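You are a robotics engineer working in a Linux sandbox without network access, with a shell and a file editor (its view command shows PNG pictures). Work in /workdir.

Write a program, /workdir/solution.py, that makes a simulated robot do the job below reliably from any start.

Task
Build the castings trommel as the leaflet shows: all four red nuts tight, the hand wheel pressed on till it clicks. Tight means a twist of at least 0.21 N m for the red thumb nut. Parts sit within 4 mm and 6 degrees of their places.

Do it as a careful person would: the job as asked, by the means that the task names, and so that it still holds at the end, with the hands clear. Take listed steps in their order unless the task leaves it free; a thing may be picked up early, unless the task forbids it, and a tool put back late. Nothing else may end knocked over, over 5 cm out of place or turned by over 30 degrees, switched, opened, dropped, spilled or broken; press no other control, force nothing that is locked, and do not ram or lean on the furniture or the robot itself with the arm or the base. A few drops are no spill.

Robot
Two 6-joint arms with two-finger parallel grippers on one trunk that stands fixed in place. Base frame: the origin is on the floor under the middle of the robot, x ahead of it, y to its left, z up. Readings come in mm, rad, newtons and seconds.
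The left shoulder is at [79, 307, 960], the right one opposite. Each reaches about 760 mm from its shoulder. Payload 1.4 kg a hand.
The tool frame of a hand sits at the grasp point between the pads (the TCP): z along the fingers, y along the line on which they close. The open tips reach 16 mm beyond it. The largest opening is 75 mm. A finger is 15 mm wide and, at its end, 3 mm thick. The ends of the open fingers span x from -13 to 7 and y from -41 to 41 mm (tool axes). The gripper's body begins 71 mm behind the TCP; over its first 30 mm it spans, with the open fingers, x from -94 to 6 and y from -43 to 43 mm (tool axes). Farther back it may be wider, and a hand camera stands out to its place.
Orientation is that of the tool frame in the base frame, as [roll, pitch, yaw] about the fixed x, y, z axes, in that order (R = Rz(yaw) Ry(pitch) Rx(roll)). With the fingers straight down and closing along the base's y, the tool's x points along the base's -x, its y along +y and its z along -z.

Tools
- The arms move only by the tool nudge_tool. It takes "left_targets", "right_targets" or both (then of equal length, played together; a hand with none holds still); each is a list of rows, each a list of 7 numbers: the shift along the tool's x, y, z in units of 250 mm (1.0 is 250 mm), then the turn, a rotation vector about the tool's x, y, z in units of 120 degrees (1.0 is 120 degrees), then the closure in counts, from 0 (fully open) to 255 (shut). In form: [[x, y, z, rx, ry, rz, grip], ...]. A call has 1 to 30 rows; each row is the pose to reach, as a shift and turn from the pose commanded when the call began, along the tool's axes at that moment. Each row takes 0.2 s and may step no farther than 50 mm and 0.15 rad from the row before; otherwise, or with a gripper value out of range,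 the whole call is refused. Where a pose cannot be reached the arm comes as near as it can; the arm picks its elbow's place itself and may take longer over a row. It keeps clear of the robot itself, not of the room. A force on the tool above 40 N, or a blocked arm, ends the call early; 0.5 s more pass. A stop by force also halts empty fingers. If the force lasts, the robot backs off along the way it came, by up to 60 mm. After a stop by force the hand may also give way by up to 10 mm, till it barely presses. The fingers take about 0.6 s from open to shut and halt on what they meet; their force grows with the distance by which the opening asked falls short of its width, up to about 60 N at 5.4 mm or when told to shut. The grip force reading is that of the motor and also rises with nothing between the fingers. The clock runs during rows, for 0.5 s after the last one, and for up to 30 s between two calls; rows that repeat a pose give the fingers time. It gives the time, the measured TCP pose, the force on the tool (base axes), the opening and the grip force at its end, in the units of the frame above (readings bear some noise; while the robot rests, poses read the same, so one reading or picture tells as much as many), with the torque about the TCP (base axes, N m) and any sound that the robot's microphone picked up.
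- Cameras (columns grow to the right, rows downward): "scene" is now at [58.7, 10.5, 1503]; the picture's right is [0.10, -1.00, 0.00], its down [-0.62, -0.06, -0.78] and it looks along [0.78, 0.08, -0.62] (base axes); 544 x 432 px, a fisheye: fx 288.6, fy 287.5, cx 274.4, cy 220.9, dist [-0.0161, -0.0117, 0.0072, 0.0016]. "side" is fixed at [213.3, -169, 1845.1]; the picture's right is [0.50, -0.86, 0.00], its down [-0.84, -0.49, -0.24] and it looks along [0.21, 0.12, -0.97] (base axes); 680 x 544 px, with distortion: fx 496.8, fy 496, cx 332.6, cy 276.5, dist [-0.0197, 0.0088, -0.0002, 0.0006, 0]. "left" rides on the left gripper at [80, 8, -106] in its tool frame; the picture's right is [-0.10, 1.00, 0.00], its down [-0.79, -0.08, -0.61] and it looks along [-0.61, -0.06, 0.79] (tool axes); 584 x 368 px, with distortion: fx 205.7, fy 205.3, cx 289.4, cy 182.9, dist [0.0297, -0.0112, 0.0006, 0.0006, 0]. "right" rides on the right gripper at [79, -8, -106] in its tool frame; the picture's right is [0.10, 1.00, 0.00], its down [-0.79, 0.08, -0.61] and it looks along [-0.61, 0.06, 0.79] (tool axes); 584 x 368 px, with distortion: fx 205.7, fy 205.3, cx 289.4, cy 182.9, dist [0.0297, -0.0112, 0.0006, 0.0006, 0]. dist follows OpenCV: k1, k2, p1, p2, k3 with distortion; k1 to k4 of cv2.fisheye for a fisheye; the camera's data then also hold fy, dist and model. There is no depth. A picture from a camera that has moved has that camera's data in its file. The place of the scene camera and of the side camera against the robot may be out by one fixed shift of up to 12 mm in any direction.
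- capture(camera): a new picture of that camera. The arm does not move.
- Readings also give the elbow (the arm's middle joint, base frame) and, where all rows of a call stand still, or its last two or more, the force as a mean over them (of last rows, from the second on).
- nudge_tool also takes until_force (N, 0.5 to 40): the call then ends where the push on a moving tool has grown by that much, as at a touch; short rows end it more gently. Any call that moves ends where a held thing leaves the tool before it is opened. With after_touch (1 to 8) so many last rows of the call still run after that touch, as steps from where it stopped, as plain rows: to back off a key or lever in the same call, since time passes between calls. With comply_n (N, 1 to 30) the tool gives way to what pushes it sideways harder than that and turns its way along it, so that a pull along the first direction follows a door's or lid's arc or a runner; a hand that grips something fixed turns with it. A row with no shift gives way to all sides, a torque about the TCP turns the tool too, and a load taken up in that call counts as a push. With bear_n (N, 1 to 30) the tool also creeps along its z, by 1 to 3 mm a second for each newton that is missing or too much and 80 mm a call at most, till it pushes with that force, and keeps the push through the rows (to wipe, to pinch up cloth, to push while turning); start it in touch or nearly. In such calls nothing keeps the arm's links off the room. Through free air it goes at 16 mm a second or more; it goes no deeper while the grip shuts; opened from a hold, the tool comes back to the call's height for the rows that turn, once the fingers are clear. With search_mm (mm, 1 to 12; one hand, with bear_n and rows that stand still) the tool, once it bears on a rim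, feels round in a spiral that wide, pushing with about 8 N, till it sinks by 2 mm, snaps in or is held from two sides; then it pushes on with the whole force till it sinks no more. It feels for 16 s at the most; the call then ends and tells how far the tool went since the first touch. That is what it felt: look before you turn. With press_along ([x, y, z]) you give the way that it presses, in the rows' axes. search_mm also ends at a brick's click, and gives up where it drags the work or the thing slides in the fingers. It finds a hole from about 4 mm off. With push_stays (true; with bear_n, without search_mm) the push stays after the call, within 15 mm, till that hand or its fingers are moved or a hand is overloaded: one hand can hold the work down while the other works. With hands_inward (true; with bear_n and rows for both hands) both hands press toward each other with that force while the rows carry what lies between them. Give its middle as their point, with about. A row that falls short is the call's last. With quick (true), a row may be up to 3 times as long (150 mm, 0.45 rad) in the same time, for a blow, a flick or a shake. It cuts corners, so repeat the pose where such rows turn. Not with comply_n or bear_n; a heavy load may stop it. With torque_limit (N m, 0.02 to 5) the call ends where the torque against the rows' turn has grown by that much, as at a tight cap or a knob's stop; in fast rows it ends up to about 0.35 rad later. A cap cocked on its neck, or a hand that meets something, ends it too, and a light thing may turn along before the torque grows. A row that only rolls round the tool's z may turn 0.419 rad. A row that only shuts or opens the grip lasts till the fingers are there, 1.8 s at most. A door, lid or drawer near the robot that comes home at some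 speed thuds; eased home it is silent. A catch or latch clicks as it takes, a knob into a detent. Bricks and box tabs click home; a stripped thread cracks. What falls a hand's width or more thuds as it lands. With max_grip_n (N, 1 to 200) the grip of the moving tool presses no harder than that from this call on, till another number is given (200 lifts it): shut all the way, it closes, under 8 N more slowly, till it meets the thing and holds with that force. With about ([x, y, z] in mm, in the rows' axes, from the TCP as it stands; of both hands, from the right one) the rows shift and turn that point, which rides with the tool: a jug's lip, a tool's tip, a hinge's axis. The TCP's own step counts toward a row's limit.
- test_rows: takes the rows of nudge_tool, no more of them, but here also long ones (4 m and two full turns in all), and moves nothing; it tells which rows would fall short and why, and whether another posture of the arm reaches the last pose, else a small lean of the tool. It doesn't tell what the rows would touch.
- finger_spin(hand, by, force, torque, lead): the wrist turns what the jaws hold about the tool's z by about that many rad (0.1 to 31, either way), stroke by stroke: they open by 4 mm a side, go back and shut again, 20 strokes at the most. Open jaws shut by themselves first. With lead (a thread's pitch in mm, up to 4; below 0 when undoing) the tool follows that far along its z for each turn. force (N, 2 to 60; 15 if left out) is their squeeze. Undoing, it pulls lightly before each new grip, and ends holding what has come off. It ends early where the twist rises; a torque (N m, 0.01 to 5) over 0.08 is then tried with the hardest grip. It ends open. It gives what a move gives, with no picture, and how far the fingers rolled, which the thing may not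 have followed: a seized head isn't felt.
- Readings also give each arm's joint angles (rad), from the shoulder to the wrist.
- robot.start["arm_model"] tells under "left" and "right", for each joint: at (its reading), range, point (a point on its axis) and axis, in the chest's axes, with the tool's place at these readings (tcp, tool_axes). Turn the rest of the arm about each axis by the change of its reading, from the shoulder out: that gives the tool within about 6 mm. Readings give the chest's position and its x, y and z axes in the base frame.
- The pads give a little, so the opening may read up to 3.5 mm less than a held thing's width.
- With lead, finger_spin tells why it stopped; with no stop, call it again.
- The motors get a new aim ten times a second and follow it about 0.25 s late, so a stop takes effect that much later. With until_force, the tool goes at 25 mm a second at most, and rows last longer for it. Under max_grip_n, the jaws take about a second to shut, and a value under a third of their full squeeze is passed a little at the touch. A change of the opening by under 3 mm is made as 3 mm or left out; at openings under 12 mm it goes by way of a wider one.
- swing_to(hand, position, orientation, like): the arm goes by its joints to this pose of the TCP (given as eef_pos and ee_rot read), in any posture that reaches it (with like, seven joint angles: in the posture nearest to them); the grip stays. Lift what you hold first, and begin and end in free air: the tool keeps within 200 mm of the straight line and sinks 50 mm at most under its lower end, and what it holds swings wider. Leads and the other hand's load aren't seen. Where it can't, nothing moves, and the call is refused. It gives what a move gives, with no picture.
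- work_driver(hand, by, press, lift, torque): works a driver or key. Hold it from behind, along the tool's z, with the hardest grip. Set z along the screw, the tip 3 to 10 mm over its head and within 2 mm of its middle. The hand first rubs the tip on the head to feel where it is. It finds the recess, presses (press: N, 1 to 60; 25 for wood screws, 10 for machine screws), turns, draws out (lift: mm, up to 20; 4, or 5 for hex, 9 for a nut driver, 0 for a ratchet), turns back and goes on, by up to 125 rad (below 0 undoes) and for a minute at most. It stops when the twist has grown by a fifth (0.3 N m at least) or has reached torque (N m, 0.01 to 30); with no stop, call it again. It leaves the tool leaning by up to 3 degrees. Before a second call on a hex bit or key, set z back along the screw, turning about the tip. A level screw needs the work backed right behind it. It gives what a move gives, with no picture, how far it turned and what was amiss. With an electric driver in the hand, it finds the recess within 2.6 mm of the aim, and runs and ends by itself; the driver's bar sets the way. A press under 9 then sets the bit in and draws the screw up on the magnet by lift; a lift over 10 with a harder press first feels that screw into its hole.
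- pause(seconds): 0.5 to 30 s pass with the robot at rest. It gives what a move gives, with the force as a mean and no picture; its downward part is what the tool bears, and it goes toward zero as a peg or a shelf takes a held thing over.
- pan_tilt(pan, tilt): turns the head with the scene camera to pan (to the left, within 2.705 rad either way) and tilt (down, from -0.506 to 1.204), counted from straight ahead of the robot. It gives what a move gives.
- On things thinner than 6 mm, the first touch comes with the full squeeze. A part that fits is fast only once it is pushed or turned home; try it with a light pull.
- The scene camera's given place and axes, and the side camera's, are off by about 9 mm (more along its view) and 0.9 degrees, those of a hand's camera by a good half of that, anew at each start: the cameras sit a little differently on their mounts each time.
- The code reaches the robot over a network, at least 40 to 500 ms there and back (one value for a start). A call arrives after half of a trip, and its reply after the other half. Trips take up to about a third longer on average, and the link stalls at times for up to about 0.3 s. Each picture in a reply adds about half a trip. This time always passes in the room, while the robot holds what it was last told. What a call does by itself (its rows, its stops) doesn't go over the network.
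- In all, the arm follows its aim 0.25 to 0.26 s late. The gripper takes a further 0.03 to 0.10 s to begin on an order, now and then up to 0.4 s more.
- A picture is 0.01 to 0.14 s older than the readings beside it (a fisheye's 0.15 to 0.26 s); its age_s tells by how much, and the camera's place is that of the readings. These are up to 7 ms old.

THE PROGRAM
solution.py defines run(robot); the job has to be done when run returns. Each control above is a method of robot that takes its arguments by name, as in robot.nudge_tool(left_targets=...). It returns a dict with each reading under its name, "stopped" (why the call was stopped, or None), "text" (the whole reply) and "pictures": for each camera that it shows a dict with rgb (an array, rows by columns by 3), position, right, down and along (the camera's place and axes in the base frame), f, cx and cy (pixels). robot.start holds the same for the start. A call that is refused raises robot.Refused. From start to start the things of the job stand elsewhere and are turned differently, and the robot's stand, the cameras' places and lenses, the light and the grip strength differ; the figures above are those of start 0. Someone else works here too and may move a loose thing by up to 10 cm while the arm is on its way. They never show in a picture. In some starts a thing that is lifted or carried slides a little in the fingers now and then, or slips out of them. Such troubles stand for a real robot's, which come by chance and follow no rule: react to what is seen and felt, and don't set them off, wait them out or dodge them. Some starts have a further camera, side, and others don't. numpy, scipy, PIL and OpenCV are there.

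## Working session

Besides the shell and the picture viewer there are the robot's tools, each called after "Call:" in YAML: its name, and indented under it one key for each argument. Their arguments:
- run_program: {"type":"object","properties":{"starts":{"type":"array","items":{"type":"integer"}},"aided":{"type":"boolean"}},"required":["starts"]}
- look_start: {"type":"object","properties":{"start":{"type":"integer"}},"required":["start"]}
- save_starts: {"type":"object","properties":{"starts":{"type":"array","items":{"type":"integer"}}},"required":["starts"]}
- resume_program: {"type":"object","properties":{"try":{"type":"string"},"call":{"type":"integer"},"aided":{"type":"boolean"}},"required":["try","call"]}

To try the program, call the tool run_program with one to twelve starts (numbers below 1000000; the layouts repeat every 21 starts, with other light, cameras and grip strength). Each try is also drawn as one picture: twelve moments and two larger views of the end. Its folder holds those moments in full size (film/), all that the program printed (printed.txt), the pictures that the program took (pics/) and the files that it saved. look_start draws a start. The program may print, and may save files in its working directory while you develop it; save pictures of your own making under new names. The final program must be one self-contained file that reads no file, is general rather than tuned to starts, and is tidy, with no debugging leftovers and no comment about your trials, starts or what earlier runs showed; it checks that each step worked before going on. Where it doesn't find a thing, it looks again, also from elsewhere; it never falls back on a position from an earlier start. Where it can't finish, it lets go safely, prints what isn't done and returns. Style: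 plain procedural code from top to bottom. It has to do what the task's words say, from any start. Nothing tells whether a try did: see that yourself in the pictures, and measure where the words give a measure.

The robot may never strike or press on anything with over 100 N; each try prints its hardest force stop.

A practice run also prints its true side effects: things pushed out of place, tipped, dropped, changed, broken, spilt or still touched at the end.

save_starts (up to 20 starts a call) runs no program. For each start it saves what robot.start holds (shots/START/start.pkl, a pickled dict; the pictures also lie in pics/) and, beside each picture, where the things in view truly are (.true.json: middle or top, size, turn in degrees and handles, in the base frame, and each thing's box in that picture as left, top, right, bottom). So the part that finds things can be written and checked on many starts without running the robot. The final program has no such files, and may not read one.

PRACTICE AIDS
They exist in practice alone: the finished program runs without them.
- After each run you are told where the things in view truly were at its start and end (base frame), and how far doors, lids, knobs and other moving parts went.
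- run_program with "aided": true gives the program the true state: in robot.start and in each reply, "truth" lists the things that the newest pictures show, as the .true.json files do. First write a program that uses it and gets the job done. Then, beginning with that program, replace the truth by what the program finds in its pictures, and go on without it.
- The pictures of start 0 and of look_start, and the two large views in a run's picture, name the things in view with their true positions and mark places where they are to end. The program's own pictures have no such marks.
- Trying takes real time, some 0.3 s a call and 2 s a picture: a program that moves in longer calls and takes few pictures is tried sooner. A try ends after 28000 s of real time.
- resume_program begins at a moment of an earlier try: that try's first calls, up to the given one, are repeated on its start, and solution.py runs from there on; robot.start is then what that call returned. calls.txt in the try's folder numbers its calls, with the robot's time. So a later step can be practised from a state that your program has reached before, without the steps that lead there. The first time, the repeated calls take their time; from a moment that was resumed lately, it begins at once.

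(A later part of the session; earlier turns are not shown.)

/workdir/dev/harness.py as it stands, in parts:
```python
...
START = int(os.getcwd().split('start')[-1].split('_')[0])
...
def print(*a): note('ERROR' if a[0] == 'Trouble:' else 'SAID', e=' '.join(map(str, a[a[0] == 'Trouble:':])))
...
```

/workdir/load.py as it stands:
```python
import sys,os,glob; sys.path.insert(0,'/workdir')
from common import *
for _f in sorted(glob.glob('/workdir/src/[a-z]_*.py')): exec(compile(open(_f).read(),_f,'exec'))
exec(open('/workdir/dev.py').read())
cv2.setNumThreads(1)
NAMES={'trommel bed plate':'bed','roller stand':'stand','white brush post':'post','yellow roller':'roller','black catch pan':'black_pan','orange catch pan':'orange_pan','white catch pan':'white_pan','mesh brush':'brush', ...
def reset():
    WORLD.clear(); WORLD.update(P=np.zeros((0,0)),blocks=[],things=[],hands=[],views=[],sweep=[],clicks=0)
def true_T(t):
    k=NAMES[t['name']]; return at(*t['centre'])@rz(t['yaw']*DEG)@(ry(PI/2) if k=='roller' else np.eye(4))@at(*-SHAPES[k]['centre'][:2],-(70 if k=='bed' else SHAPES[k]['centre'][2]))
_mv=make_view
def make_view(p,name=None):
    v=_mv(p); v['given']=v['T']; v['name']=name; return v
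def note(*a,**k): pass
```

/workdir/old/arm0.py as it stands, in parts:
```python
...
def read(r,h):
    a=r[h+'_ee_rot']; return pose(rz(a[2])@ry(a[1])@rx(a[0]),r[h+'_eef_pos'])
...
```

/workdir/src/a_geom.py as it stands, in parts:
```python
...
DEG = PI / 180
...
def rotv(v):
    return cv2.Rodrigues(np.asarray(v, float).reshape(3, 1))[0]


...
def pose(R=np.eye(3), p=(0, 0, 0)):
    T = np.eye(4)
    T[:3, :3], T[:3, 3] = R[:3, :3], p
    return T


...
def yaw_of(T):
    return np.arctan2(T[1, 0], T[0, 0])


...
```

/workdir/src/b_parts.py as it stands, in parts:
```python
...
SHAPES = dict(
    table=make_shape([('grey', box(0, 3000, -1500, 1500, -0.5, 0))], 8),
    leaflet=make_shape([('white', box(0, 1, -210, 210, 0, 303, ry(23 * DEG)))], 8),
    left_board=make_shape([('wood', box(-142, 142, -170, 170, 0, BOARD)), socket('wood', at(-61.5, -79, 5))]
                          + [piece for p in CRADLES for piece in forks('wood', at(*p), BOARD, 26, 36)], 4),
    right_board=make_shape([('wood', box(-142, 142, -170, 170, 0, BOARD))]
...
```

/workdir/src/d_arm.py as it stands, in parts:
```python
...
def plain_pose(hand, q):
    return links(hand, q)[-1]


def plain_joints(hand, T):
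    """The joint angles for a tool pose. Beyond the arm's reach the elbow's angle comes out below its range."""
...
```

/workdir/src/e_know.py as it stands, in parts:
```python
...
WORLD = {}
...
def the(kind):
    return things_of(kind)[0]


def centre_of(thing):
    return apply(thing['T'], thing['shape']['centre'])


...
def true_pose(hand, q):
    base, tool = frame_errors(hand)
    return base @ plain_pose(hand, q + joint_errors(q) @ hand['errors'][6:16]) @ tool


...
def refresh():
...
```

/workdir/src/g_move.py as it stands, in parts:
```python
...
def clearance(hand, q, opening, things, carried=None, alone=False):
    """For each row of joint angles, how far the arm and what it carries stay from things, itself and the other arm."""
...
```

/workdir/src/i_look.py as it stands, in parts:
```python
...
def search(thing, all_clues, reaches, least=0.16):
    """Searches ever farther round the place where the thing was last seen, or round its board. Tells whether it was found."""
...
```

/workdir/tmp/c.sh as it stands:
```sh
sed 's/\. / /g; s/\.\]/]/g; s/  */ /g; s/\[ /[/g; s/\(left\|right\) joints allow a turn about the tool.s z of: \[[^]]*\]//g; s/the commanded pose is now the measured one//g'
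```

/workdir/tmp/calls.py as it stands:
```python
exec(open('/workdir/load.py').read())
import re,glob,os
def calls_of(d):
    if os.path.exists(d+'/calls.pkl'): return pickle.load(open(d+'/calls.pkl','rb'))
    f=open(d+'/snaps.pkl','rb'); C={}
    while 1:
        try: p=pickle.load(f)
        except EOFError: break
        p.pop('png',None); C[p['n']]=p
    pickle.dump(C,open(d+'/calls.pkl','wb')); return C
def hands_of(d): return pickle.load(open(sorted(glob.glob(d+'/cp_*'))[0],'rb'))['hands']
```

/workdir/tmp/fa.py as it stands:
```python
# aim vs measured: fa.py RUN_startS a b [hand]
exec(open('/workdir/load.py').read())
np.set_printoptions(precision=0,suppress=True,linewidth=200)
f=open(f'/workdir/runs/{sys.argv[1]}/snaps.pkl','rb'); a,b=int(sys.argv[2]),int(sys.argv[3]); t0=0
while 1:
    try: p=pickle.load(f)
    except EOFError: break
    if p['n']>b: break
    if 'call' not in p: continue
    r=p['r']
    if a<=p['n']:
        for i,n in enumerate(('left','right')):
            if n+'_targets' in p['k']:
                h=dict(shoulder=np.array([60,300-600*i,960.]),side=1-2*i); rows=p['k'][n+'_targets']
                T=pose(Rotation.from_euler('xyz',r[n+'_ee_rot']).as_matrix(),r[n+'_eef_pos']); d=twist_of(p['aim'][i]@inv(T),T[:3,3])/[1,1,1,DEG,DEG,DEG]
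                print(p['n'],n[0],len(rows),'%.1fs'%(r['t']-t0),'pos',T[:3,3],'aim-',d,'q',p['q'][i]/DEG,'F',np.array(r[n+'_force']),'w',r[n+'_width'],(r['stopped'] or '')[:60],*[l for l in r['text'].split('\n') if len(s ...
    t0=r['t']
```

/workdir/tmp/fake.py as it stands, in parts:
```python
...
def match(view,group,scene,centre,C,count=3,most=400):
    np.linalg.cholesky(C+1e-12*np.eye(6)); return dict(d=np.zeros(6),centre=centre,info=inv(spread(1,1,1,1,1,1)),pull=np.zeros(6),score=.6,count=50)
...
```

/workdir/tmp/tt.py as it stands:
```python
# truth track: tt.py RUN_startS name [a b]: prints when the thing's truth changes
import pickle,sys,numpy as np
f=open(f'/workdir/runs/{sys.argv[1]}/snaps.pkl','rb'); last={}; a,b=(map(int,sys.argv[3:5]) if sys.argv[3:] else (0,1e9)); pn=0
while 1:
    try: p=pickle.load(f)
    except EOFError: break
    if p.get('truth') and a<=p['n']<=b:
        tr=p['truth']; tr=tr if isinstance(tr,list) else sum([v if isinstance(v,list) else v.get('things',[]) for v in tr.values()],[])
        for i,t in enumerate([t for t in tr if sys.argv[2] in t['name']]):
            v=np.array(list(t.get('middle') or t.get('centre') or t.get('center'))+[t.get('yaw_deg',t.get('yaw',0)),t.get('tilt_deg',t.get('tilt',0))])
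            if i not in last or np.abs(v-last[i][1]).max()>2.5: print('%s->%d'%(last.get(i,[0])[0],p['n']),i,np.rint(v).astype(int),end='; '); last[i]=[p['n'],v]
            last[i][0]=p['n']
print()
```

```bash
cd /workdir && export OMP_NUM_THREADS=1 OPENBLAS_NUM_THREADS=1 && cat >> tmp/calls.py <<'EOF'
def true_aims(C,H):
    """integrates the rows: C[n]['cmd'][i] = list of commanded poses"""
    def meas(r,n): return pose(Rotation.from_euler('xyz',r[n+'_ee_rot']).as_matrix(),r[n+'_eef_pos'])
    cur=[None,None]
    for n in sorted(C):
        p=C[n]
        if 'call' not in p: continue
        p['cmd']=[None,None]
        for i,nm in enumerate(('left','right')):
            if nm+'_targets' in p['k']:
                P=np.array([pose(rotv(np.array(r[3:6])*120*DEG),np.array(r[:3])*250) for r in p['k'][nm+'_targets']])
                if cur[i] is None: cur[i]=p['aim'][i]@inv(P[-1])
                p['cmd'][i]=cur[i]@P; cur[i]=p['cmd'][i][-1]
                if p['r']['stopped'] or 'out of reach' in p['r']['text']: cur[i]=plain_pose(H[i],p['q'][i]); p['reset']=True
EOF
cat > tmp/t1.py <<'EOF'
exec(open('/workdir/tmp/calls.py').read())
np.set_printoptions(precision=0,suppress=True,linewidth=200)
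for d in ['runs/014_start1054','runs/014_start1070']:
    C=calls_of(d); H=hands_of(d); true_aims(C,H); print([n for n in C if C[n].get('reset')])
    for l in open(d+'/log.txt'):
        m=re.search(r'plan (\w+)|(drag) option',l)
        if m: kind=m[1] or m[2]
        m=re.match(r' *(\d+) +\d+ at grasp miss=\[(.*)\]',l)
        if m:
            n=int(m[1]); miss=np.array([float(x) for x in m[2].split()]); i=int('right_targets' in C[n]['k'])
            if i!=(d[-1]=='4'): continue
            Q=[plain_joints(H[i],C[k]['cmd'][i]) for k in (n-1,n)]
            print(n,kind[:4],miss,*[1000*(q[-1]-C[k]['q'][i]) for q,k in zip(Q,(n-1,n))],'mv',1000*(Q[1][-1]-Q[0][-1]),'q3 %.0f'%(C[n]['q'][i][2]/DEG))
EOF
python3 tmp/t1.py | sh tmp/c.sh
```

```text
[507]
34 drag [1 0 -1] [0 5 2 -11 2 6] [4 7 -4 -9 9 4] mv [4 52 -11 -41 2 8] q3 81
206 nut [0 1 -0] [-2 6 -2 -1 -5 -1] [-2 1 12 -16 -4 -7] mv [8 48 -15 -28 1 4] q3 56
221 stro [-10 2 -3] [-3 7 1 -10 -3 -1] [-5 10 -0 -3 -8 -3] mv [4 51 -18 -54 4 2] q3 83
358 blac [0 -1 -0] [-5 5 7 -7 -6 -1] [-1 8 4 -6 -2 -4] mv [-9 55 -0 -50 3 -8] q3 106
374 oran [-1 0 1] [5 6 5 -7 4 10] [3 4 3 -2 4 6] mv [8 58 17 -75 9 9] q3 129
391 whit [1 1 0] [-1 7 7 -6 3 -0] [-0 5 8 -10 4 7] mv [2 40 7 -44 7 -1] q3 65
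429 post [0 -0 0] [-2 4 4 -2 -2 -1] [-2 6 -2 5 -5 2] mv [-14 18 49 -81 4 -18] q3 77
448 brus [-2 0 -0] [-5 4 2 -12 -9 -6] [-5 7 -2 -2 -8 -2] mv [0 64 -30 -22 -0 -7] q3 75
535 nut [0 0 0] [-3 0 18 -12 1 -1] [0 2 15 -5 6 5] mv [-21 41 43 -92 8 -25] q3 117
651 whee [-0 0 -0] [5 -1 18 -18 7 8] [6 3 11 -10 12 9] mv [4 53 1 -45 5 1] q3 80
[180, 239, 241, 244, 246, 251, 258]
34 drag [1 -0 0] [1 7 0 -13 4 5] [3 5 -2 -11 5 4] mv [3 68 -28 -39 3 4] q3 106
81 stan [1 -1 -0] [1 4 4 -5 -1 -1] [-4 5 1 -7 -7 -6] mv [-4 60 4 -77 4 -9] q3 129
97 stan [0 2 1] [4 4 3 -6 2 4] [3 6 -5 -5 3 6] mv [14 37 28 -71 -6 16] q3 95
113 nut [2 1 1] [4 11 -8 2 5 5] [1 6 -5 1 -0 1] mv [-3 60 -12 -22 3 -2] q3 69
129 stro [-0 1 0] [4 4 0 -1 3 3] [1 1 5 -8 2 -0] mv [-2 57 11 -61 -3 -2] q3 114
234 stro [0 -0 -2] [1 32 -39 6 14 12] [2 33 -37 2 14 10] mv [3 74 -33 -54 10 15] q3 116
358 roll [-2 -1 -2] [-14 32 -43 15 -10 -11] [-9 32 -36 8 -6 -11] mv [-12 69 -47 -28 -6 -8] q3 91
374 roll [-8 1 -3] [-12 37 -55 17 -9 -13] [-13 43 -66 27 -8 -11] mv [-1 38 -14 -47 -6 3] q3 70
390 roll [-2 1 -1] [-14 32 -41 13 -11 -17] [-16 30 -32 8 -11 -14] mv [-0 51 -5 -49 -5 2] q3 90
407 roll [-0 -0 0] [-13 41 -64 24 -7 -15] [-12 36 -55 17 -6 -12] mv [2 42 4 -45 -5 1] q3 63
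554 stro [1 0 -1] [-4 45 -61 20 -7 -4] [-1 45 -58 18 -6 0] mv [-1 7 75 -77 -2 -1] q3 73
607 stro [-2 -0 -1] [5 47 -69 21 5 8] [3 46 -62 20 7 7] mv [12 9 58 -78 7 14] q3 66
639 drum [-1 0 -0] [-20 14 -12 1 -24 -2] [-21 8 -8 11 -22 7] mv [-30 7 -27 40 -36 29] q3 83
656 hopp [-0 1 -1] [-19 12 -12 -4 11 -20] [-24 18 -16 0 7 -23] mv [6 -1 62 -71 -13 -1] q3 80
686 whee [-2 -0 -2] [-2 39 -43 5 0 -6] [-2 35 -31 -1 4 -3] mv [-3 24 52 -69 -3 -4] q3 93
```

```bash
cd /workdir && cat > tmp/l.sh <<'EOF'
# l.sh RUN START a b [width] [filter]
awk -v a=$3 -v b=$4 '$1>=a && $1<=b' /workdir/runs/$1_start$2/log.txt | grep -av "${6:-tall\|watch\|f=$}" | sh /workdir/tmp/c.sh | sed 's/text=.*heard/heard/; s/text=.*//' | cut -c1-${5:-130}
EOF
sh tmp/l.sh 014 1050 364 373; echo; sh tmp/l.sh 014 1053 603 610;  sh tmp/l.sh 014 1053 611 650 100 'tall\|watch\|pic\|hover'; echo; sh tmp/l.sh 014 1053 807 830 110 'tall\|watch\|pic\|hover'; echo; sh tmp/l.sh 014 1069 563 600 110 'tall\|watch\|pic\|hover'
```

```text
 364 878 misfit roller found=True shift=[-0.3 -2.5 1.8] turn=0.62
 364 878 .pic c=right f=bed:0.60(1.6) rolle:0.60(4.2)
 364 878 == roller True real=1435 cpu=69
 365 878 plan roller hand=right cost=3.45 k=8 spot=False
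 367 884 .pic c=right f=left_:0.54(2.6) bed:0.59(0.4) rolle:0.57(1.4)
 369 889 at grasp miss=[-1.6 1.5 0.3]
 370 890 shut width=17.60 due=18
 372 897 !! nudge_tool stopped=stopped in row 16 (right hand): the held thing left the tool;  heard: thud | stopped in row 16 (rig
 373 898 !! nudge_tool stopped=None heard: thud
 373 898 ERROR e=the roller slipped out of the fingers

 604 1406 .pic c=right f=right:0.50(4.0) brush:0.75(1.0)
 606 1410 at grasp miss=[0.5 -0.1 -1.3]
 607 1412 shut width=63.80 due=63.40
 609 1416 !! nudge_tool stopped=stopped in row 6 (right hand): the held thing left the tool;  
 610 1417 ERROR e=the brush slipped out of the fingers
 618 1427 plan brush hand=right cost=6.97 k=17 spot=True
 622 1438 at grasp miss=[1 -0.4 -0.4]
 623 1439 shut width=20.60 due=22
 630 1451 plan brush hand=left cost=1.74 k=87 spot=False
 635 1464 at grasp miss=[2.4 -0.3 -0.3]
 636 1466 shut width=63.80 due=63.40
 644 1480 peck off=[0.1 2.8 3.6]
 645 1487 rub off=[-0.6 0.7 3.3]
 650 1498 peck off=[-0.1 1.1 3.4]

 811 1917 at grasp miss=[0.3 0.2 0.6]
 812 1918 shut width=55.40 due=56
 813 1921 !! nudge_tool stopped=stopped in row 6 (left hand): the held thing left the tool;  
 814 1922 ERROR e=the hopper slipped out of the fingers
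 822 1934 plan hopper hand=left cost=0.04 k=7 spot=False
 826 1943 at grasp miss=[0.9 -0.2 0.5]
 827 1944 shut width=55.40 due=56

 564 1456 at grasp miss=[0 1.1 0.7]
 565 1458 shut width=23.00 due=24
 572 1474 plan drum hand=right cost=1.08 k=3 spot=False
 578 1492 at grasp miss=[-0.4 0.2 0.3]
 579 1494 shut width=9.50 due=10
 581 1502 !! nudge_tool stopped=stopped in row 13 (right hand): the held thing left the tool;  heard: thud | s
 582 1503 ERROR e=the drum slipped out of the fingers
 596 1531 plan drum hand=left cost=0.50 k=3 spot=False
 600 1542 at grasp miss=[0.7 -0 -0.7]
```

```bash
cd /workdir && export OMP_NUM_THREADS=1 OPENBLAS_NUM_THREADS=1; python3 tmp/fa.py 014_start1050 369 373 t | sh tmp/c.sh | cut -c1-330; python3 tmp/fa.py 014_start1053 607 609 | sh tmp/c.sh;  python3 tmp/fa.py 014_start1053 812 814 | sh tmp/c.sh; python3 tmp/fa.py 014_start1069 579 582 | sh tmp/c.sh; python3 tmp/tt.py 014_start1050 drum;  python3 tmp/tt.py 014_start1050 hopper; python3 tmp/tt.py 014_start1069 drum; python3 tmp/tt.py 014_start1069 hopper; python3 tmp/tt.py 014_start1053 "mesh brush"; for d in runs/014_start*; do echo -n "${d: -4}: "; grep -a "slid=True" $d/log.txt | sed 's/s=\[[^]]*\]//; s/watch//; s/slid=True//; s/moved=//' | sh tmp/c.sh | sed 's/\.[0-9]//g' | awk '{$2="";printf "%s;", $0}' | cut -c1-300; echo; done
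```

```text
369 r 8 2.3s pos [478 192 809] aim- [2 -1 -3 -0 -0 0] q [58 65 64 -3 41 33] F [-3 -3 2] w 34.7 
370 r 2 1.4s pos [478 191 809] aim- [2 -0 -3 0 0 0] q [58 65 64 -3 41 33] F [-3 -2 2] w 17.6 
371 r 6 1.9s pos [472 188 815] aim- [8 4 41 1 -3 -0] q [58 63 63 3 40 34] F [9 13 -12] w 17.6 
372 r 21 4.6s pos [508 -64 966] aim- [27 11 -86 -0 1 1] q [23 27 80 36 -25 -39] F [0 0 -1] w 0.0 stopped in row 16 (right hand): the held thing left the tool  heard: thud stopped in row 16 (right hand): the held thing left the tool; 
373 r 2 1.1s pos [508 -64 966] aim- [-0 0 0 0 -0 0] q [23 27 80 36 -25 -39] F [0 0 0] w 0.0  heard: thud
607 r 2 1.7s pos [602 -292 764] aim- [4 2 -1 -0 -1 -0] q [-1 57 71 25 -4 1] F [-4 -0 1] w 63.8 
608 r 6 1.8s pos [598 -293 803] aim- [6 1 8 -0 -1 0] q [-1 53 69 31 -4 1] F [1 -1 -2] w 63.8 
609 r 11 2.2s pos [482 -233 820] aim- [-84 19 -26 -1 -2 -7] q [9 30 105 21 5 18] F [0 0 -0] w 0.0 stopped in row 6 (right hand): the held thing left the tool;
812 l 2 1.7s pos [377 624 868] aim- [-2 -0 -5 -1 0 -0] q [45 37 81 49 -13 -47] F [-1 -0 0] w 55.4 
813 l 6 2.4s pos [380 623 913] aim- [-2 -0 1 -0 0 0] q [44 35 73 57 -13 -47] F [-2 -1 -1] w 0.0 stopped in row 6 (left hand): the held thing left the tool; 
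814 l 2 1.0s pos [380 623 913] aim- [0 -0 -0 0 -0 -0] q [44 35 73 57 -13 -47] F [-0 -0 -0] w 0.0 
579 r 2 1.5s pos [306 310 847] aim- [-2 1 -5 -1 0 0] q [62 72 85 -69 -38 -85] F [0 -1 1] w 9.5 
580 r 6 2.0s pos [305 304 857] aim- [2 5 30 4 -2 0] q [62 65 90 -63 -38 -85] F [2 4 -6] w 9.5 
581 r 30 5.6s pos [323 181 1297] aim- [-18 -114 -236 -5 115 -34] q [56 18 97 -60 -33 -87] F [1 2 0] w 0.0 stopped in row 13 (right hand): the held thing left the tool
582 r 2 1.2s pos [323 181 1297] aim- [0 -0 0 0 -0 0] q [56 18 97 -60 -33 -87] F [-0 -0 -0] w 0.0 
0->5 0 [597 378 851 178   0]; 367->375 0 [-130  675   56   11   90]; 
0->5 0 [ 439  425  814 -144    0]; 125->159 0 [ 439  430  814 -145    0]; 367->375 0 [434 425 764 -74  76]; 
0->5 0 [ 550  500  851 -173    0]; 32->64 0 [ 540  522  851 -175    0]; 562->568 0 [ 310  372  877 -159    2]; 568->572 0 [ 303  370  851 -159    0]; 576->584 0 [241 376 805 177  90]; 598->604 0 [ 420  134  878 -179   89]; 604->606 0 [ 423  132  861 -179   90]; 606->612 0 [ 427  131  855 -178   90]; 638->642 0 [ 427  128  855 -177   90]; 662->666 0 [356 400 795  86  90]; 666->671 0 [352 349 796  88  90]; 
0->5 0 [385 472 814 -96   0]; 32->64 0 [374 500 814 -97   0]; 562->568 0 [304 509 782 -99  90]; 616->623 0 [356 459 843 113   3]; 623->627 0 [357 461 814 113   0]; 629->636 0 [425 246 867 -88   1]; 636->638 0 [425 245 862 -87   1]; 638->642 0 [422 236 855 -88  14]; 642->646 0 [422 236 857 -87  10]; 650->654 0 [425 237 860 -94   8]; 658->662 0 [422 236 860 -94   9]; 662->666 0 [ 379  471  814 -144   18]; 666->671 0 [ 387  464  785 -101   58]; 694->701 0 [ 363 -195  845   91    2]; 701->705 0 [ 363 -194  814   89    0]; 
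0->5 0 [ 620 -247  757  -86    0]; 604->612 0 [ 540 -223  757  -93    0]; 620->626 0 [ 396 -130  790 -121    2]; 626->630 0 [ 391 -133  757 -121    0]; 633->639 0 [528 171 906 -90   2]; 639->641 0 [537 175 901 -89  14]; 641->643 0 [540 173 888 -89  15]; 643->647 0 [543 172 888 -88  15]; 649->659 0 [534 171 856 -91   0]; 
1050: 
1053: 512  [-12 -0 0 -1 0 -0];639  [-1 -0 -10 1 11 0];

1054: 452  [-4 -0 -1 -0 18 -1];

1056: 
1057: 
1060: 457  [-1 -0 1 -0 -0 -0];532  [-4 0 -1 0 16 -0];

1061: 
1063: 436  [0 0 -0 -0 -1 -0];490  [-2 -0 2 -0 -1 -0];

1065: 
1068: 701  [0 0 -0 -1 -7 0];

1069: 642  [-2 -0 0 -0 14 0];646  [-0 0 -2 0 12 -0];650  [-0 -0 -2 0 11 0];666  [2 0 -1 -0 7 0];

1070: 
```

```bash
cd /workdir && sh tmp/l.sh 014 1053 318 352 100 'tall\|watch\|f=$' | sed 's/\.[0-9]\([] ]\)/\1/g' | awk '{$2="";printf "%s;", $0}'; echo; python3 tmp/tt.py 014_start1053 roller 318 380; sh tmp/l.sh 014 1063 470 492 100 'tall\|f=$' | sed 's/ s=\[[^]]*\]//' | awk '{$2="";printf "%s;", $0}'; echo; python3 tmp/tt.py 014_start1063 orange
```

```text
318  peck off=[-1 -4 -8];319  down off=[-2 -0 0];322  misfit roller found=True shift=[-0 -1 2 ] turn=0.60;322  .pic c=left f=bed:0.58(0.7) rolle:0.69(3.3);322  == roller True real=1389 cpu=46;323  plan roller hand=left cost=0.15 k=7 spot=False;325  .pic c=left f=left_:0.57(1.5) bed:0.68(0.7) rolle:0.58(3.3);327  at grasp miss=[0 -0 0 ];328  shut width=16.80 due=18;331  .pic c=left f=bed:0.63(0.9) rolle:0.65(0.6);333  hover off=[-0 -0 5] attempt=0;333  .pic c=left f=bed:0.63(0.3);334  peck off=[-0 -9 -12];336  .pic c=left f=bed:0.60(0.5);338  hover off=[-0 1 4] attempt=1;338  .pic c=right f=fing+:0.34(1.4) bed:0.63(0.9) rolle:0.78(2.4);339  peck off=[-1 -10 -11];341  .pic c=left f=bed:0.62(0.5);343  hover off=[-1 -0 5] attempt=2;343  .pic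 c=right f=bed:0.60(0.6) rolle:0.56(1.0);344  peck off=[-1 -11 -12];346  hover off=[-0 -1 3] attempt=3;346  .pic c=left f=bed:0.61(0.3);347  peck off=[1 0 -1];348  rub off=[-0 -9 -11];350  hover off=[1 1 7] attempt=4;350  .pic c=left f=bed:0.62(0.5);351  peck off=[-2 -9 -10];
0->322 0 [466 257 780 -91   0]; 0->322 1 [466  86 780 -90   0]; 0->322 2 [508  87 799 -90  15]; 0->322 3 [474 437 769 -89  15]; 0->322 4 [424  87 799 -90  15]; 0->322 5 [540 438 769 -89  15]; 325->331 3 [511 259 851 -90  25]; 331->333 3 [509 256 829 -89  25]; 343->346 3 [506 257 827 -90  25]; 346->350 3 [509 255 831 -90  25]; 350->353 3 [507 258 831 -90  25]; 373->377 3 [406 481 801 -19  24]; 
470  at grasp miss=[0.6 0.8 0.8];471  shut width=2.00 due=1.80;474  watch moved=[-1.6 0.3 0.9 0.5 0.4 1.2] slid=False;474  .pic c=right f=bed:0.59(1.3) black:0.51(0.7);476  watch moved=[-0.2 0 0.3 0.1 -0 0.1] slid=False;476  hover off=[5.2 3 1.8] attempt=0;476  .pic c=right f=bed:0.63(2.2);477  peck off=[2.6 -0.5 -4.5];478  down off=[0.5 1.3 0.4];481  misfit black_pan found=True shift=[0.2 0.2 0.8] turn=0.74;481  .pic c=right f=bed:0.63(1.4) black:0.54(1.0);481  == black_pan True real=2065 cpu=74;482  plan orange_pan hand=right cost=0.30 k=94 spot=False;484  .pic c=right f=right:0.73(2.8) bed:0.51(1.3) orang:0.54(2.0);486  at grasp miss=[0.6 0.5 0.6];487  shut width=2.00 due=1.80;490  watch moved=[-2.7 -0.3 2.2 -0.4 -1.3 -0.1] slid=True;490  .pic c=right f=bed:0.58(1.2) orang:0.56(0.2);492  watch moved=[0.1 -0 -0.3 -0.2 -0 -0.1] slid=False;492  hover off=[2.2 -0.4 4.6] attempt=0;492  .pic c=right f=bed:0.64(1.6);
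0->5 0 [ 353 -194  765  -93    0]; 44->63 0 [ 343 -219  765  -91    0]; 484->490 0 [384  97 802 -90   1]; 490->492 0 [384  90 781 -91   1]; 492->499 0 [388  94 773 -91   3]; 
```

```bash
cd /workdir && export OMP_NUM_THREADS=1 OPENBLAS_NUM_THREADS=1; sh tmp/l.sh 014 1063 493 499 100 | awk '{$2="";printf "%s;", $0}'; echo; cat > tmp/ms.py <<'EOF'
# misfit statistics by kind: ms.py RUN
import sys,re,glob,numpy as np,collections
np.set_printoptions(precision=1,suppress=True,linewidth=200)
R=collections.defaultdict(list); P=collections.defaultdict(list)
for d in sorted(glob.glob('/workdir/runs/%s_start*'%sys.argv[1])):
    z=0
    for l in open(d+'/log.txt'):
        m=re.search(r'(down|shaken) off=\[(.*)\]',l)
        if m: z=float(m[2].split()[2])
        m=re.search(r'hover .* attempt=(\d+)',l)
        if m: att=int(m[1])
        m=re.search(r'misfit (\w+) found=True shift=\[(.*)\] turn=(\S+)',l)
        if m: R[m[1]].append([float(x) for x in m[2].split()]+[float(m[3]),z]); P[m[1]].append(att)
for k,v in R.items(): v=np.array(v); print(k[:6],len(v),'med',np.median(v,0),'sd',1.48*np.median(abs(v-np.median(v,0)),0),'max',abs(v).max(0),'att',np.bincount(P[k]))
EOF
python3 tmp/ms.py 014 | sh tmp/c.sh; python3 tmp/fa.py 014_start1065 57 62 | sh tmp/c.sh | cut -c1-120; python3 tmp/fa.py 014_start1069 564 571 | sh tmp/c.sh | cut -c1-120
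```

```text
493  peck off=[-0.7 0.9 -2.4];494  rub off=[-1.9 5.5 -3.5];495  down off=[-3.9 3.4 2.1];496  shaken off=[-0.8 4.2 0.9];499  misfit orange_pan found=True shift=[0.9 3.6 0.7] turn=2.42;499  .pic c=right f=bed:0.54(1.9) orang:0.57(1.7);499  == orange_pan True real=2178 cpu=76;
stand 24 med [-0.1 0.1 0.8 0.2 0.9] sd [0.9 0.6 0.3 0.1 0.6] max [1.6 1.6 1.4 0.4 1.8] att [23 1]
nut 42 med [-0.1 -0.1 1 0.4 0.5] sd [0.9 0.7 0.5 0.2 0.7] max [6.8 10.2 15.2 6.5 1.4] att [36 6]
roller 44 med [-0.8 -0.8 1.8 0.6 1.1] sd [0.8 1.1 0.6 0.3 0.5] max [3.3 3.8 2.9 1.5 1.8] att [35 8 0 0 0 0 1]
black_ 8 med [0.5 0.6 0.6 1.3 0.5] sd [0.3 1.3 1.4 0.7 0.4] max [2.1 2.5 2.1 2.3 1.1] att [7 1]
orange 8 med [0.9 1 0.6 1.7 0.1] sd [1.6 1 0.4 0.7 0.4] max [2.8 3.6 1.3 2.4 0.9] att [8]
white_ 8 med [0.7 1 0.5 1.7 0.7] sd [0.7 0.9 1 0.8 0.5] max [1.5 1.9 1.5 2.8 1.2] att [6 1 1]
post 16 med [0 0.7 1 0.2 0.2] sd [0.4 0.5 0.1 0.1 0.4] max [1.2 2 1.5 0.9 1 ] att [15 1]
brush 13 med [0.4 0.5 1.9 2.4 2.6] sd [1 0.6 1.3 2 3 ] max [3.4 2.3 6.7 6.7 13.5] att [10 3]
drum 15 med [-0.5 -0.6 0.3 0.4 0.6] sd [0.7 0.9 0.4 0.3 0.6] max [2.5 2.2 1 1 1.6] att [13 2]
hopper 7 med [-0.8 -0.9 0.4 0.5 0.3] sd [0.4 0.4 1.2 0.1 0.4] max [1.1 1.2 1.5 1.7 1.1] att [5 2]
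57 l 4 1.6s pos [531 23 788] aim- [-9 14 2 2 3 1] q [-27 45 104 -21 15 12] F [11 -10 -12] w 7.4 
57 r 4 1.6s pos [418 -99 772] aim- [82 -20 50 1 -16 -10] q [27 29 127 -12 -11 -17] F [-12 7 -1] w 7.4 
58 l 4 1.7s pos [521 33 787] aim- [-12 9 1 1 3 0] q [-26 43 108 -23 16 12] F [10 -9 -10] w 7.4 
58 r 4 1.7s pos [421 -102 772] aim- [87 -16 57 1 -18 -9] q [26 29 126 -12 -11 -17] F [-10 9 -5] w 7.4 
59 l 4 2.2s pos [509 41 786] aim- [-16 6 -1 0 4 -1] q [-26 41 112 -25 16 13] F [-2 2 4] w 7.1 stopped in row 4 (right ha
59 r 4 2.2s pos [424 -106 772] aim- [96 -13 63 2 -20 -9] q [25 30 125 -9 -12 -17] F [-1 2 -0] w 7.1 stopped in row 4 (ri
60 l 11 3.5s pos [497 50 786] aim- [-20 -2 -4 -1 5 -2] q [-26 39 116 -26 15 12] F [-1 2 2] w 7.4 stopped in row 11 (righ
60 r 11 3.5s pos [446 -114 771] aim- [84 -2 74 2 -21 -4] q [23 32 123 -11 -10 -15] F [2 1 -3] w 7.1 stopped in row 11 (r
61 l 8 2.4s pos [483 52 788] aim- [-28 -14 -1 -2 5 -5] q [-26 37 120 -28 16 12] F [10 -1 -5] w 7.4 
61 r 8 2.4s pos [465 -117 776] aim- [88 7 78 4 -21 -3] q [22 33 118 -9 -11 -18] F [-13 -0 -13] w 7.4 
62 l 4 1.6s pos [472 57 788] aim- [-30 -18 1 -2 4 -6] q [-26 35 123 -30 15 12] F [12 -1 -10] w 7.4 
62 r 4 1.6s pos [476 -114 774] aim- [90 16 85 6 -22 -2] q [22 36 114 -6 -12 -18] F [-18 -3 -2] w 7.1 
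564 l 9 2.7s pos [531 524 951] aim- [0 -3 -7 -0 0 -0] q [26 29 81 29 5 8] F [-0 1 1] w 42.8 
565 l 2 1.6s pos [533 523 949] aim- [-1 -2 -5 -0 0 -0] q [26 29 82 28 5 8] F [-2 1 1] w 23.0 
566 l 6 2.0s pos [528 521 982] aim- [5 1 8 0 -2 -0] q [26 29 73 39 4 8] F [4 4 -1] w 23.0 
567 l 19 5.4s pos [306 371 975] aim- [6 1 4 0 -2 -0] q [9 -29 133 39 -15 -18] F [-0 1 -0] w 23.0 
569 l 13 4.4s pos [312 374 951] aim- [-8 -4 -17 -1 3 -0] q [9 -29 139 31 -17 -17] F [-4 -2 7] w 23.0 
570 l 5 2.2s pos [312 374 952] aim- [-0 -1 -1 -0 0 -0] q [9 -29 139 31 -17 -17] F [-0 0 1] w 38.0 
571 l 6 2.0s pos [301 366 997] aim- [-2 -1 1 -0 -0 -0] q [6 -32 130 43 -19 -19] F [-0 1 -2] w 38.0 
```

```bash
cd /workdir && export OMP_NUM_THREADS=1 OPENBLAS_NUM_THREADS=1; cat >> tmp/calls.py <<'EOF'
def load_cp(d,n):
    k=max(int(f.split('cp_')[1][:-4]) for f in glob.glob(d+'/cp_*') if int(f.split('cp_')[1][:-4])<=n)
    WORLD.clear(); WORLD.update(pickle.load(open(d+'/cp_%d.pkl'%k,'rb')),views=[])
    for t in WORLD['things']: t['shape']=SHAPES[t['kind']]
    refresh(); return k
EOF
cat > tmp/t1.py <<'EOF'
exec(open('/workdir/tmp/calls.py').read())
np.set_printoptions(precision=0,suppress=True,linewidth=200)
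d='runs/014_start1069'; C=calls_of(d); load_cp(d,566); H=WORLD['hands']; h=H[0]
rows=C[567]['k']['left_targets']; P=C[566]['aim'][0]@np.array([pose(rotv(np.array(r[3:6])*120*DEG),np.array(r[:3])*250) for r in rows]); q=plain_joints(h,P)
dr=the('drum'); dr['local']=inv(true_pose(h,C[565]['q'][0]))@dr['T']; hp=the('hopper'); print(centre_of(hp),centre_of(dr),yaw_of(hp['T'])/DEG,hp['found'])
print(clearance(h,q,24.,[hp],dr,alone=True)); print(clearance(h,q,24.,[hp],alone=True)); print(P[:,2,3])
EOF
python3 tmp/t1.py; grep -a "tall" runs/014_start1069/log.txt | sed -n '29,36p'; grep -ah "tall" runs/014_start*/log.txt | awk '{print $4,$5,int(substr($6,7)*10)}' | sort | uniq -c | tr '\n' ';' | sed 's/  */ /g;s/kind=//g;s/hidden=//g'
```

```text
[362. 496. 814.] [527. 518. 852.] -96.74944039785277 True
[40. 39. 12. 14. 19. 25. 40. 40. 40. 40. 40. 40. 40. 40. 38. 35. 34. 33. 33.]
[40. 40. 40. 40. 40. 40. 40. 40. 40. 40. 40. 40. 40. 40. 38. 35. 34. 33. 33.]
[ 986.  991.  994.  992.  999. 1030. 1058. 1081. 1098. 1109. 1113. 1102. 1078. 1049. 1016.  993.  982.  978.  978.]
 447  1095 tall kind=drum hidden=False score=0.64
 447  1095 tall kind=hopper hidden=False score=0.50
 463  1126 tall kind=drum hidden=False score=0.63
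 463  1126 tall kind=hopper hidden=False score=0.50
 509  1280 tall kind=drum hidden=True score=0.05
 509  1280 tall kind=hopper hidden=True score=0.17
 560  1443 tall kind=drum hidden=True score=0.06
 560  1443 tall kind=hopper hidden=True score=0.18
 1 drum False 0; 2 drum False 4; 9 drum False 5; 83 drum False 6; 10 drum False 7; 9 drum True 0; 22 drum True 1; 29 drum True 2; 13 drum True 3; 13 drum True 4; 7 drum True 5; 1 hopper False 0; 6 hopper False 3; 48 hopper False 4; 49 hopper False 5; 7 hopper False 6; 6 hopper True 0; 24 hopper True 1; 24 hopper True 2; 20 hopper True 3; 22 hopper True 4; 4 hopper True 5;
```

```bash
cd /workdir && export OMP_NUM_THREADS=1 OPENBLAS_NUM_THREADS=1; python3 tmp/fa.py 014_start1070 177 203 | sh tmp/c.sh | cut -c1-150; sh tmp/l.sh 014 1070 180 180 400 | head -2;  grep -a "^ 180 " runs/014_start1070/log.txt | cut -c1-330; python3 - <<'EOF'
exec(open('/workdir/tmp/calls.py').read())
np.set_printoptions(precision=0,suppress=True,linewidth=200)
C=calls_of('runs/014_start1050')
for n in (148,149): print((np.array(C[n]['k']['right_targets'])*[250,250,250,120,120,120,1]).T)
EOF
```

```text
177 l 9 3.1s pos [412 159 790] aim- [-3 1 -2 -0 0 -1] q [-21 27 118 13 1 -3] F [2 -3 1] w 27.4 
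178 l 9 3.8s pos [416 157 790] aim- [-8 3 -2 1 1 -1] q [-21 27 118 12 1 -3] F [2 -2 -0] w 28.5 
179 l 9 3.7s pos [419 156 791] aim- [-10 5 -3 1 2 -3] q [-21 27 118 11 1 -5] F [2 -3 -3] w 27.8 
180 l 7 1.9s pos [418 153 791] aim- [-8 3 -5 1 4 41] q [-21 27 118 11 1 -5] F [-1 -0 1] w 37.7 
181 l 1 1.4s pos [419 156 792] aim- [-0 -2 -0 0 1 -2] q [-21 27 119 9 3 -0] F [4 -4 -0] w 27.4 
182 l 1 0.8s pos [419 153 791] aim- [-3 -4 -2 0 2 -3] q [-21 27 119 9 5 5] F [-0 -2 -0] w 26.7 
183 l 1 0.9s pos [420 154 792] aim- [-3 -1 -2 1 2 -4] q [-20 27 119 9 7 9] F [-3 -1 1] w 26.5 
184 l 1 0.9s pos [420 153 792] aim- [-3 -1 -2 1 2 -4] q [-20 27 119 10 9 14] F [-1 -2 1] w 26.5 
185 l 1 0.8s pos [419 152 792] aim- [-5 -3 -2 1 2 -5] q [-20 27 119 10 10 17] F [1 -2 -0] w 26.5 
186 l 1 0.9s pos [420 153 792] aim- [-4 0 -2 1 2 -5] q [-20 27 118 11 11 20] F [-0 -4 0] w 26.5 
187 l 1 0.8s pos [418 152 791] aim- [-4 -2 -2 1 2 -5] q [-20 27 118 12 12 24] F [-3 -1 0] w 26.5 
188 l 1 0.9s pos [418 154 791] aim- [-3 -0 -2 1 2 -5] q [-19 28 117 13 14 27] F [-2 -3 -0] w 26.5 
189 l 1 1.0s pos [417 151 792] aim- [-4 -2 -2 1 2 -4] q [-19 28 117 14 15 31] F [5 -2 -1] w 26.5 
190 l 1 0.9s pos [417 153 791] aim- [-3 0 -2 1 2 -5] q [-19 28 116 16 16 35] F [0 -4 0] w 26.5 
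191 l 3 1.2s pos [418 154 792] aim- [-1 -1 -1 1 1 -1] q [-19 27 118 14 16 35] F [5 -3 0] w 26.5 
192 l 2 1.1s pos [417 154 792] aim- [0 -0 -0 1 1 -0] q [-19 26 119 11 17 35] F [4 -3 -1] w 26.5 
193 l 2 1.0s pos [417 154 792] aim- [0 -0 -0 1 1 -0] q [-19 26 121 9 17 34] F [7 -2 1] w 26.7 
194 l 9 3.3s pos [393 147 786] aim- [17 9 1 3 -2 3] q [-24 28 116 21 -9 -45] F [-1 -3 -0] w 28.3 
195 l 2 1.1s pos [393 147 786] aim- [-1 4 1 1 2 -2] q [-24 26 120 16 -7 -40] F [6 -6 -5] w 27.6 
196 l 1 0.9s pos [393 147 786] aim- [-1 7 -1 2 2 -1] q [-23 26 120 15 -5 -33] F [3 -7 -0] w 27.6 
197 l 1 0.8s pos [393 147 786] aim- [-2 10 -1 2 2 -2] q [-23 26 120 14 -4 -27] F [4 -9 0] w 27.6 
198 l 1 0.9s pos [394 147 786] aim- [-3 12 -2 3 2 -5] q [-23 26 120 13 -2 -25] F [-0 -10 0] w 27.6 
199 l 4 1.5s pos [394 146 787] aim- [0 1 -0 0 2 -0] q [-23 25 122 11 -3 -25] F [4 -4 -1] w 27.6 
200 l 2 1.0s pos [393 146 787] aim- [0 0 -0 0 2 -0] q [-23 24 124 8 -4 -25] F [3 -4 -3] w 27.6 
201 l 2 1.1s pos [393 146 787] aim- [0 0 -0 -0 1 0] q [-24 23 125 6 -4 -26] F [5 -4 -3] w 27.6 
202 l 5 1.8s pos [390 145 787] aim- [3 1 0 0 1 0] q [-24 23 127 5 -4 -26] F [3 -4 -2] w 42.6 
203 l 6 1.9s pos [374 154 834] aim- [10 -6 2 -0 -0 -0] q [-24 12 129 14 -5 -26] F [1 -0 -1] w 42.6 
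 180 448 !! nudge_tool stopped=None 
 180   448 !! nudge_tool stopped=None text=left hand out of reach, approached as far as the arm can: row 1 (row 1: the arm can't take that pose from this posture; short by 0.0 mm and 0.087 rad) | left joints allow a turn about the tool's z of: [2.269, -1.92]
[[  0.  -1.  -7.  -8.  -9. -11. -10. -10. -10.  -7.  -4.  -3.  -2.  -1.  -0.]
 [  0.  -0.  -2.  -3.  -3.  -3.  -3.  -3.  -3.  -2.  -3.  -3.  -2.  -1.   0.]
 [ -0.  -5.  -3.  -3.  -2.  -1.   3.   3.   3.  -3.   0.  -0.  -0.  -0.   0.]
 [  0.  -7. -13. -18. -24. -30. -36. -36. -36. -30. -24. -18. -12.  -6.   0.]
 [  0.   0.  -0.  -1.  -1.  -2.  -1.  -1.  -1.  -2.  -1.  -1.  -0.  -0.  -0.]
 [ -0. -16. -32. -48. -65. -81. -98. -98. -98. -81. -65. -49. -32. -16.  -0.]
 [126. 126. 126. 126. 126. 126. 126. 126. 255. 255. 255. 255. 255. 255. 255.]]
[[  0.  -1.  -7.  -8.  -9. -11. -10. -10. -10.  -9.]
 [ -0.  -0.  -2.  -3.  -3.  -3.  -3.  -3.  -3.  -2.]
 [  0.  -5.  -3.  -3.  -2.  -1.   3.   3.   3.   1.]
 [ -0.  -7. -13. -19. -25. -31. -36. -36. -36. -36.]
 [  0.   0.  -0.  -1.  -1.  -2.  -1.  -1.  -1.  -2.]
 [ -0. -17. -33. -49. -65. -81. -98. -98. -98. -98.]
 [126. 126. 126. 126. 126. 126. 126. 126. 255. 255.]]
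```

```bash
cd /workdir && export OMP_NUM_THREADS=1 OPENBLAS_NUM_THREADS=1; cat > tmp/oor.py <<'EOF'
exec(open('/workdir/tmp/calls.py').read())
np.set_printoptions(precision=0,suppress=True,linewidth=200)
for d in sorted(glob.glob('runs/%s_start*'%sys.argv[1])):
    C=calls_of(d)
    for n,p in C.items():
        if 'call' in p and 'out of reach' in p['r']['text']:
            m=re.search(r'(\w+) hand out of reach[^(]*\((.*?)\)',p['r']['text']); i=int(m[1]=='right'); k=max(j for j in C if j<n and 'call' in C[j])
            print(d[-4:],n,m[1][0],'Q'*bool(p['k'].get('quick')),len(p['k'][m[1]+'_targets']),m[2].replace("the arm can't take that pose from this ",''),C[k]['q'][i]/DEG,C[k]['r'][m[1]+'_width'])
EOF
python3 tmp/oor.py 014 | sh tmp/c.sh
```

```text
1053 165 l Q 9 row 1: posture; short by 0.0 mm and 0.052 rad [-30 38 94 22 -3 -5] 0.0
1068 253 l Q 19 row 1: posture; short by 0.0 mm and 0.087 rad [-34 40 94 37 12 27] 0.0
1068 481 l 6 row 1: the arm is stretched; short by 15.0 mm and 0.017 rad [-34 73 43 35 7 33] 14.9
1068 557 r 11 row 4: the arm would meet the robot's body; short by 11.0 mm and 0.017 rad [58 40 90 46 31 90] 27.0
1069 663 l 11 row 1: joint 6 at its end (1 is at the shoulder [-24 41 77 89 -47 -116] 55.2
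1070 180 l Q 7 row 1: posture; short by 0.0 mm and 0.087 rad [-21 27 118 11 1 -5] 27.8
1070 239 l Q 9 row 1: posture; short by 0.0 mm and 0.052 rad [-25 25 122 11 -4 -16] 26.9
1070 241 l Q 9 row 1: posture; short by 0.0 mm and 0.052 rad [-25 23 125 11 -4 -17] 27.4
1070 244 l Q 9 row 1: posture; short by 0.0 mm and 0.052 rad [-25 24 123 9 -3 -15] 26.9
1070 246 l Q 9 row 1: posture; short by 0.0 mm and 0.087 rad [-25 22 126 9 -3 -17] 27.6
1070 251 l Q 9 row 1: posture; short by 0.0 mm and 0.07 rad [-25 23 125 10 -2 -16] 27.8
1070 258 l Q 9 row 1: posture; short by 0.0 mm and 0.07 rad [-25 23 125 9 -3 -17] 28.3
```

```bash
cd /workdir && export OMP_NUM_THREADS=1 OPENBLAS_NUM_THREADS=1; python3 tmp/tt.py 014_start1056 black; python3 tmp/fa.py 014_start1056 393 396 | sh tmp/c.sh | cut -c1-150; sh tmp/l.sh 014 1056 398 405 | awk '{$2="";printf "%s;", $0}'; python3 snap.py 014_start1056 402 404 --s 1 --cols 2; sed -n '/^def ground_under/,/^def hue_of/p;/^def pattern/,/^def examine/p' src/f_find.py
```

```text
0->5 0 [ 432 -420  765   96    0]; 391->399 0 [445  -3 789 -19  90]; 
393 r 8 2.2s pos [495 -413 797] aim- [-8 -1 -22 1 2 -0] q [-17 46 82 47 9 72] F [0 0 9] w 15.5 
394 r 2 1.2s pos [495 -414 796] aim- [-8 -0 -22 1 1 -0] q [-17 46 82 47 9 72] F [-1 0 7] w 1.6 
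395 r 6 1.8s pos [500 -413 839] aim- [-3 -1 4 -0 0 -0] q [-16 43 77 54 9 72] F [-1 -1 -2] w 1.6 
396 r 30 6.7s pos [323 -15 971] aim- [20 33 -60 1 0 3] q [47 26 73 72 -8 -34] F [3 2 2] w 0.0 stopped in row 29 (right hand): the held thing left the 
399  .pic c=scene f=bed:0.43(2.2) left_:0.37(7.7) right:0.42(5.7);401  .pic c=scene f=bed:0.42(1.5);403  .pic c=left f=left_:0.55(3.3) bed:0.54(0.9);405  ERROR e=no hand can take the black_pan;405  .pic c=left f=bed:0.61(1.3);def ground_under(points):
    height = np.full(np.shape(points)[:-1], TABLE)
    for thing in things_of(*LANDMARKS):
        if thing['found']:
            half, top = ((152, 92), 14) if thing['kind'] == 'bed' else ((142, 170), BOARD)
            height[(np.abs(apply(inv(thing['T']), points)[..., :2]) < half).all(-1)] = TABLE + top
    return height


def hue_of(chroma):
def pattern(shape, rest):
    """The thing as it rests on the ground about its middle, with edge and face points that mostly show from above."""
    rng = np.random.default_rng(0)
    T = at(*-apply(rest, shape['centre'])[:2], -apply(rest, shape['points'])[:, 2].min()) @ rest
    thing, shown, spots = dict(shape=shape, T=T), np.zeros(len(shape['points'])), []
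    points = apply(T, shape['points'])
    for eye in apply(rz(np.arange(6) * PI / 3 + 0.3), (500, 0, 800)):
        to_eye = apply(inv(T), eye) - shape['points']
        on = np.flatnonzero(shape['sharp'] | ((to_eye * shape['n1']).sum(1) * (to_eye * shape['n2']).sum(1) < 0))
        shown[on] += cast([thing], eye, unit(points[on] - eye))[0] > norm(points[on] - eye) - 0.8
        rays = unit(centre_of(thing) + rng.uniform(-1, 1, (300, 3)) * shape['radius'] - eye)
        depth, owner, paint = cast([thing], eye, rays)
        spots.append(np.c_[eye + depth[:, None] * rays, paint][owner == 0])
    shown *= 1 + (np.abs(points[:, :2]).max(1) > 140)
    some, spots = rng.choice(len(points), 90, replace=False, p=shown ** 2 / (shown ** 2).sum()), rng.permutation(np.concatenate(spots))[:45]
    paints, which = np.unique(spots[:, 3:], axis=0, return_inverse=True)
    return dict(T=T, foot=rng.permutation(points[points[:, 2] < 1.5])[:30], points=points[some],
                ahead=apply(T, shape['points'] + shape['along'])[some], spots=spots[:, :3], paints=paints, which=which.ravel())


def rested(tries, foot):
    """The poses of a thing with this foot at each x, y and yaw: level, or leaning on the edge of a board."""
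    T = at(*tries[:, :2].T, TABLE) @ rz(tries[:, 2])
    T[:, 2, 3] = ground_under(T[:, :3, 3])
    for board in things_of(*BOARDS):
        if board['found'] and norm(foot).max() < 140:
            middle, points = apply(inv(board['T']), T[:, :3, 3]), apply(inv(board['T']) @ T, foot)
            axis = (np.abs(middle[:, :2]) - (142, 170)).argmax(1)
            out = np.eye(3)[axis] * np.sign(middle)
            far = (points * out[:, None]).sum(-1).max(1)
            leans = (T[:, 2, 3] == TABLE) & (np.abs(points[..., :2]) < (141, 169)).all(-1).any(1)
            slope = leans * BOARD / np.maximum(far - np.where(axis, 170, 142), 20)
            T[:, :3, :3] = Rotation.from_rotvec(np.cross(Z, out @ board['T'][:3, :3].T) * slope[:, None]).as_matrix() @ T[:, :3, :3]
            T[:, 2, 3] += slope * (far - (middle * out).sum(1))
    return T


def rate(poses, form, maps, level, edges, spots):
    """How well the colours and edges in all the views bear out each pose."""
    sums = np.zeros((4, len(poses)))
    for clue, likes in maps:
        view = clue['view']
        size = view['focal'][0] / norm(poses[:, :3, 3] - view['T'][:3, 3])
        seen = np.flatnonzero(in_picture(view, pixels(view, poses[:, :3, 3]), -10) & (view['fisheye'] | (size > 0.33)))
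        for k in np.array_split(seen, len(seen) // 1000 + 1)[:len(seen)]:
            uv, weight = pixels(view, apply(poses[k], form['spots'][:spots])), np.minimum(size[k], 1)
            free = sample(clue['free'], uv)
            like = sum(sample(image, uv) * (form['which'][:spots] == n) for n, image in enumerate(likes))
            sums[:2, k] += weight * [(like * free).mean(1), free.mean(1)]
            if edges:
                uv = pixels(view, apply(poses[k], form['points'][:edges]))
                a, b = np.moveaxis(pixels(view, apply(poses[k], form['ahead'][:edges])) - uv, -1, 0)
                grain, free = sample(clue['grains'][level], uv), sample(clue['free'], uv)
                agree = (grain[..., 0] * (b * b - a * a) - grain[..., 1] * 2 * a * b) / (a * a + b * b + 1e-3)
                sums[2:, k] += weight * [(agree * free).mean(1), free.mean(1)]
    return sums[0] / (sums[1] + 0.1) * (sums[2] / (sums[3] + 0.1) + 0.1)


def candidates(kind, rest, all_clues, near, within, count=4):
    """The likeliest poses of such a thing, within some x, y and yaw of a place, with their rates."""
    form = pattern(SHAPES[kind], rest)
    maps, size = [(clue, [likeness(clue, paint) for paint in form['paints']]) for clue in all_clues], SHAPES[kind]['radius']
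    tries = near + RANDOM.uniform(-1, 1, (int(within[0] * within[1] / 12) + 300, 3)) * within
    many = min(5000 if kind in ('stand', 'hopper', 'white_pan') else 2000, 3 * len(tries))
    for number, spots, jitter in ((3 * many, 12, 1.5), (many, 24, 4 / size)):
        colour = rate(rested(tries, form['foot'][:1]), form, maps, 0, 0, spots) ** 4 * (tries[:, 0] > table_front()) + 1e-12
        tries = tries[RANDOM.choice(len(tries), number, p=colour / colour.sum())]
        tries += RANDOM.normal(size=(number, 3)) * [4, 4, jitter * within[2] / PI]
    for level, keep, width in ((0, many // 100 + 10, 1), (0, 16, 0.6), (1, 9, 0.4), (2, 6, 0.2), (2, count, 0)):
        poses = rested(tries, form['foot'])
        score, best = rate(poses, form, maps, level, *((45, 20) if width == 1 else (90, 45))), []
        for _ in range(keep):
            best.append((score.max(), score.argmax()))
            apart = wrap(tries - tries[score.argmax()], np.array([1e5, 1e5, PERIODS.get(kind, 2 * PI)]))
            score[norm(apart * [1, 1, 0.6 * size]) < 8 + size / 8] -= 1
        tries = tries[[k for _, k in best]]
        tries = np.r_[tries, (tries + RANDOM.normal(size=(35, keep, 3)) * [4, 4, 7 / size] * (1 + size / 150) * width).reshape(-1, 3)]
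    return [(score, poses[k] @ form['T']) for score, k in best]


def examine(shape, T, C, views):Traceback (most recent call last):
  File "/workdir/snap.py", line 22, in <module>
    p=S[n]; v=snap_view(p); th,parts=snap_things(p)
      ~^^^
KeyError: 402
```

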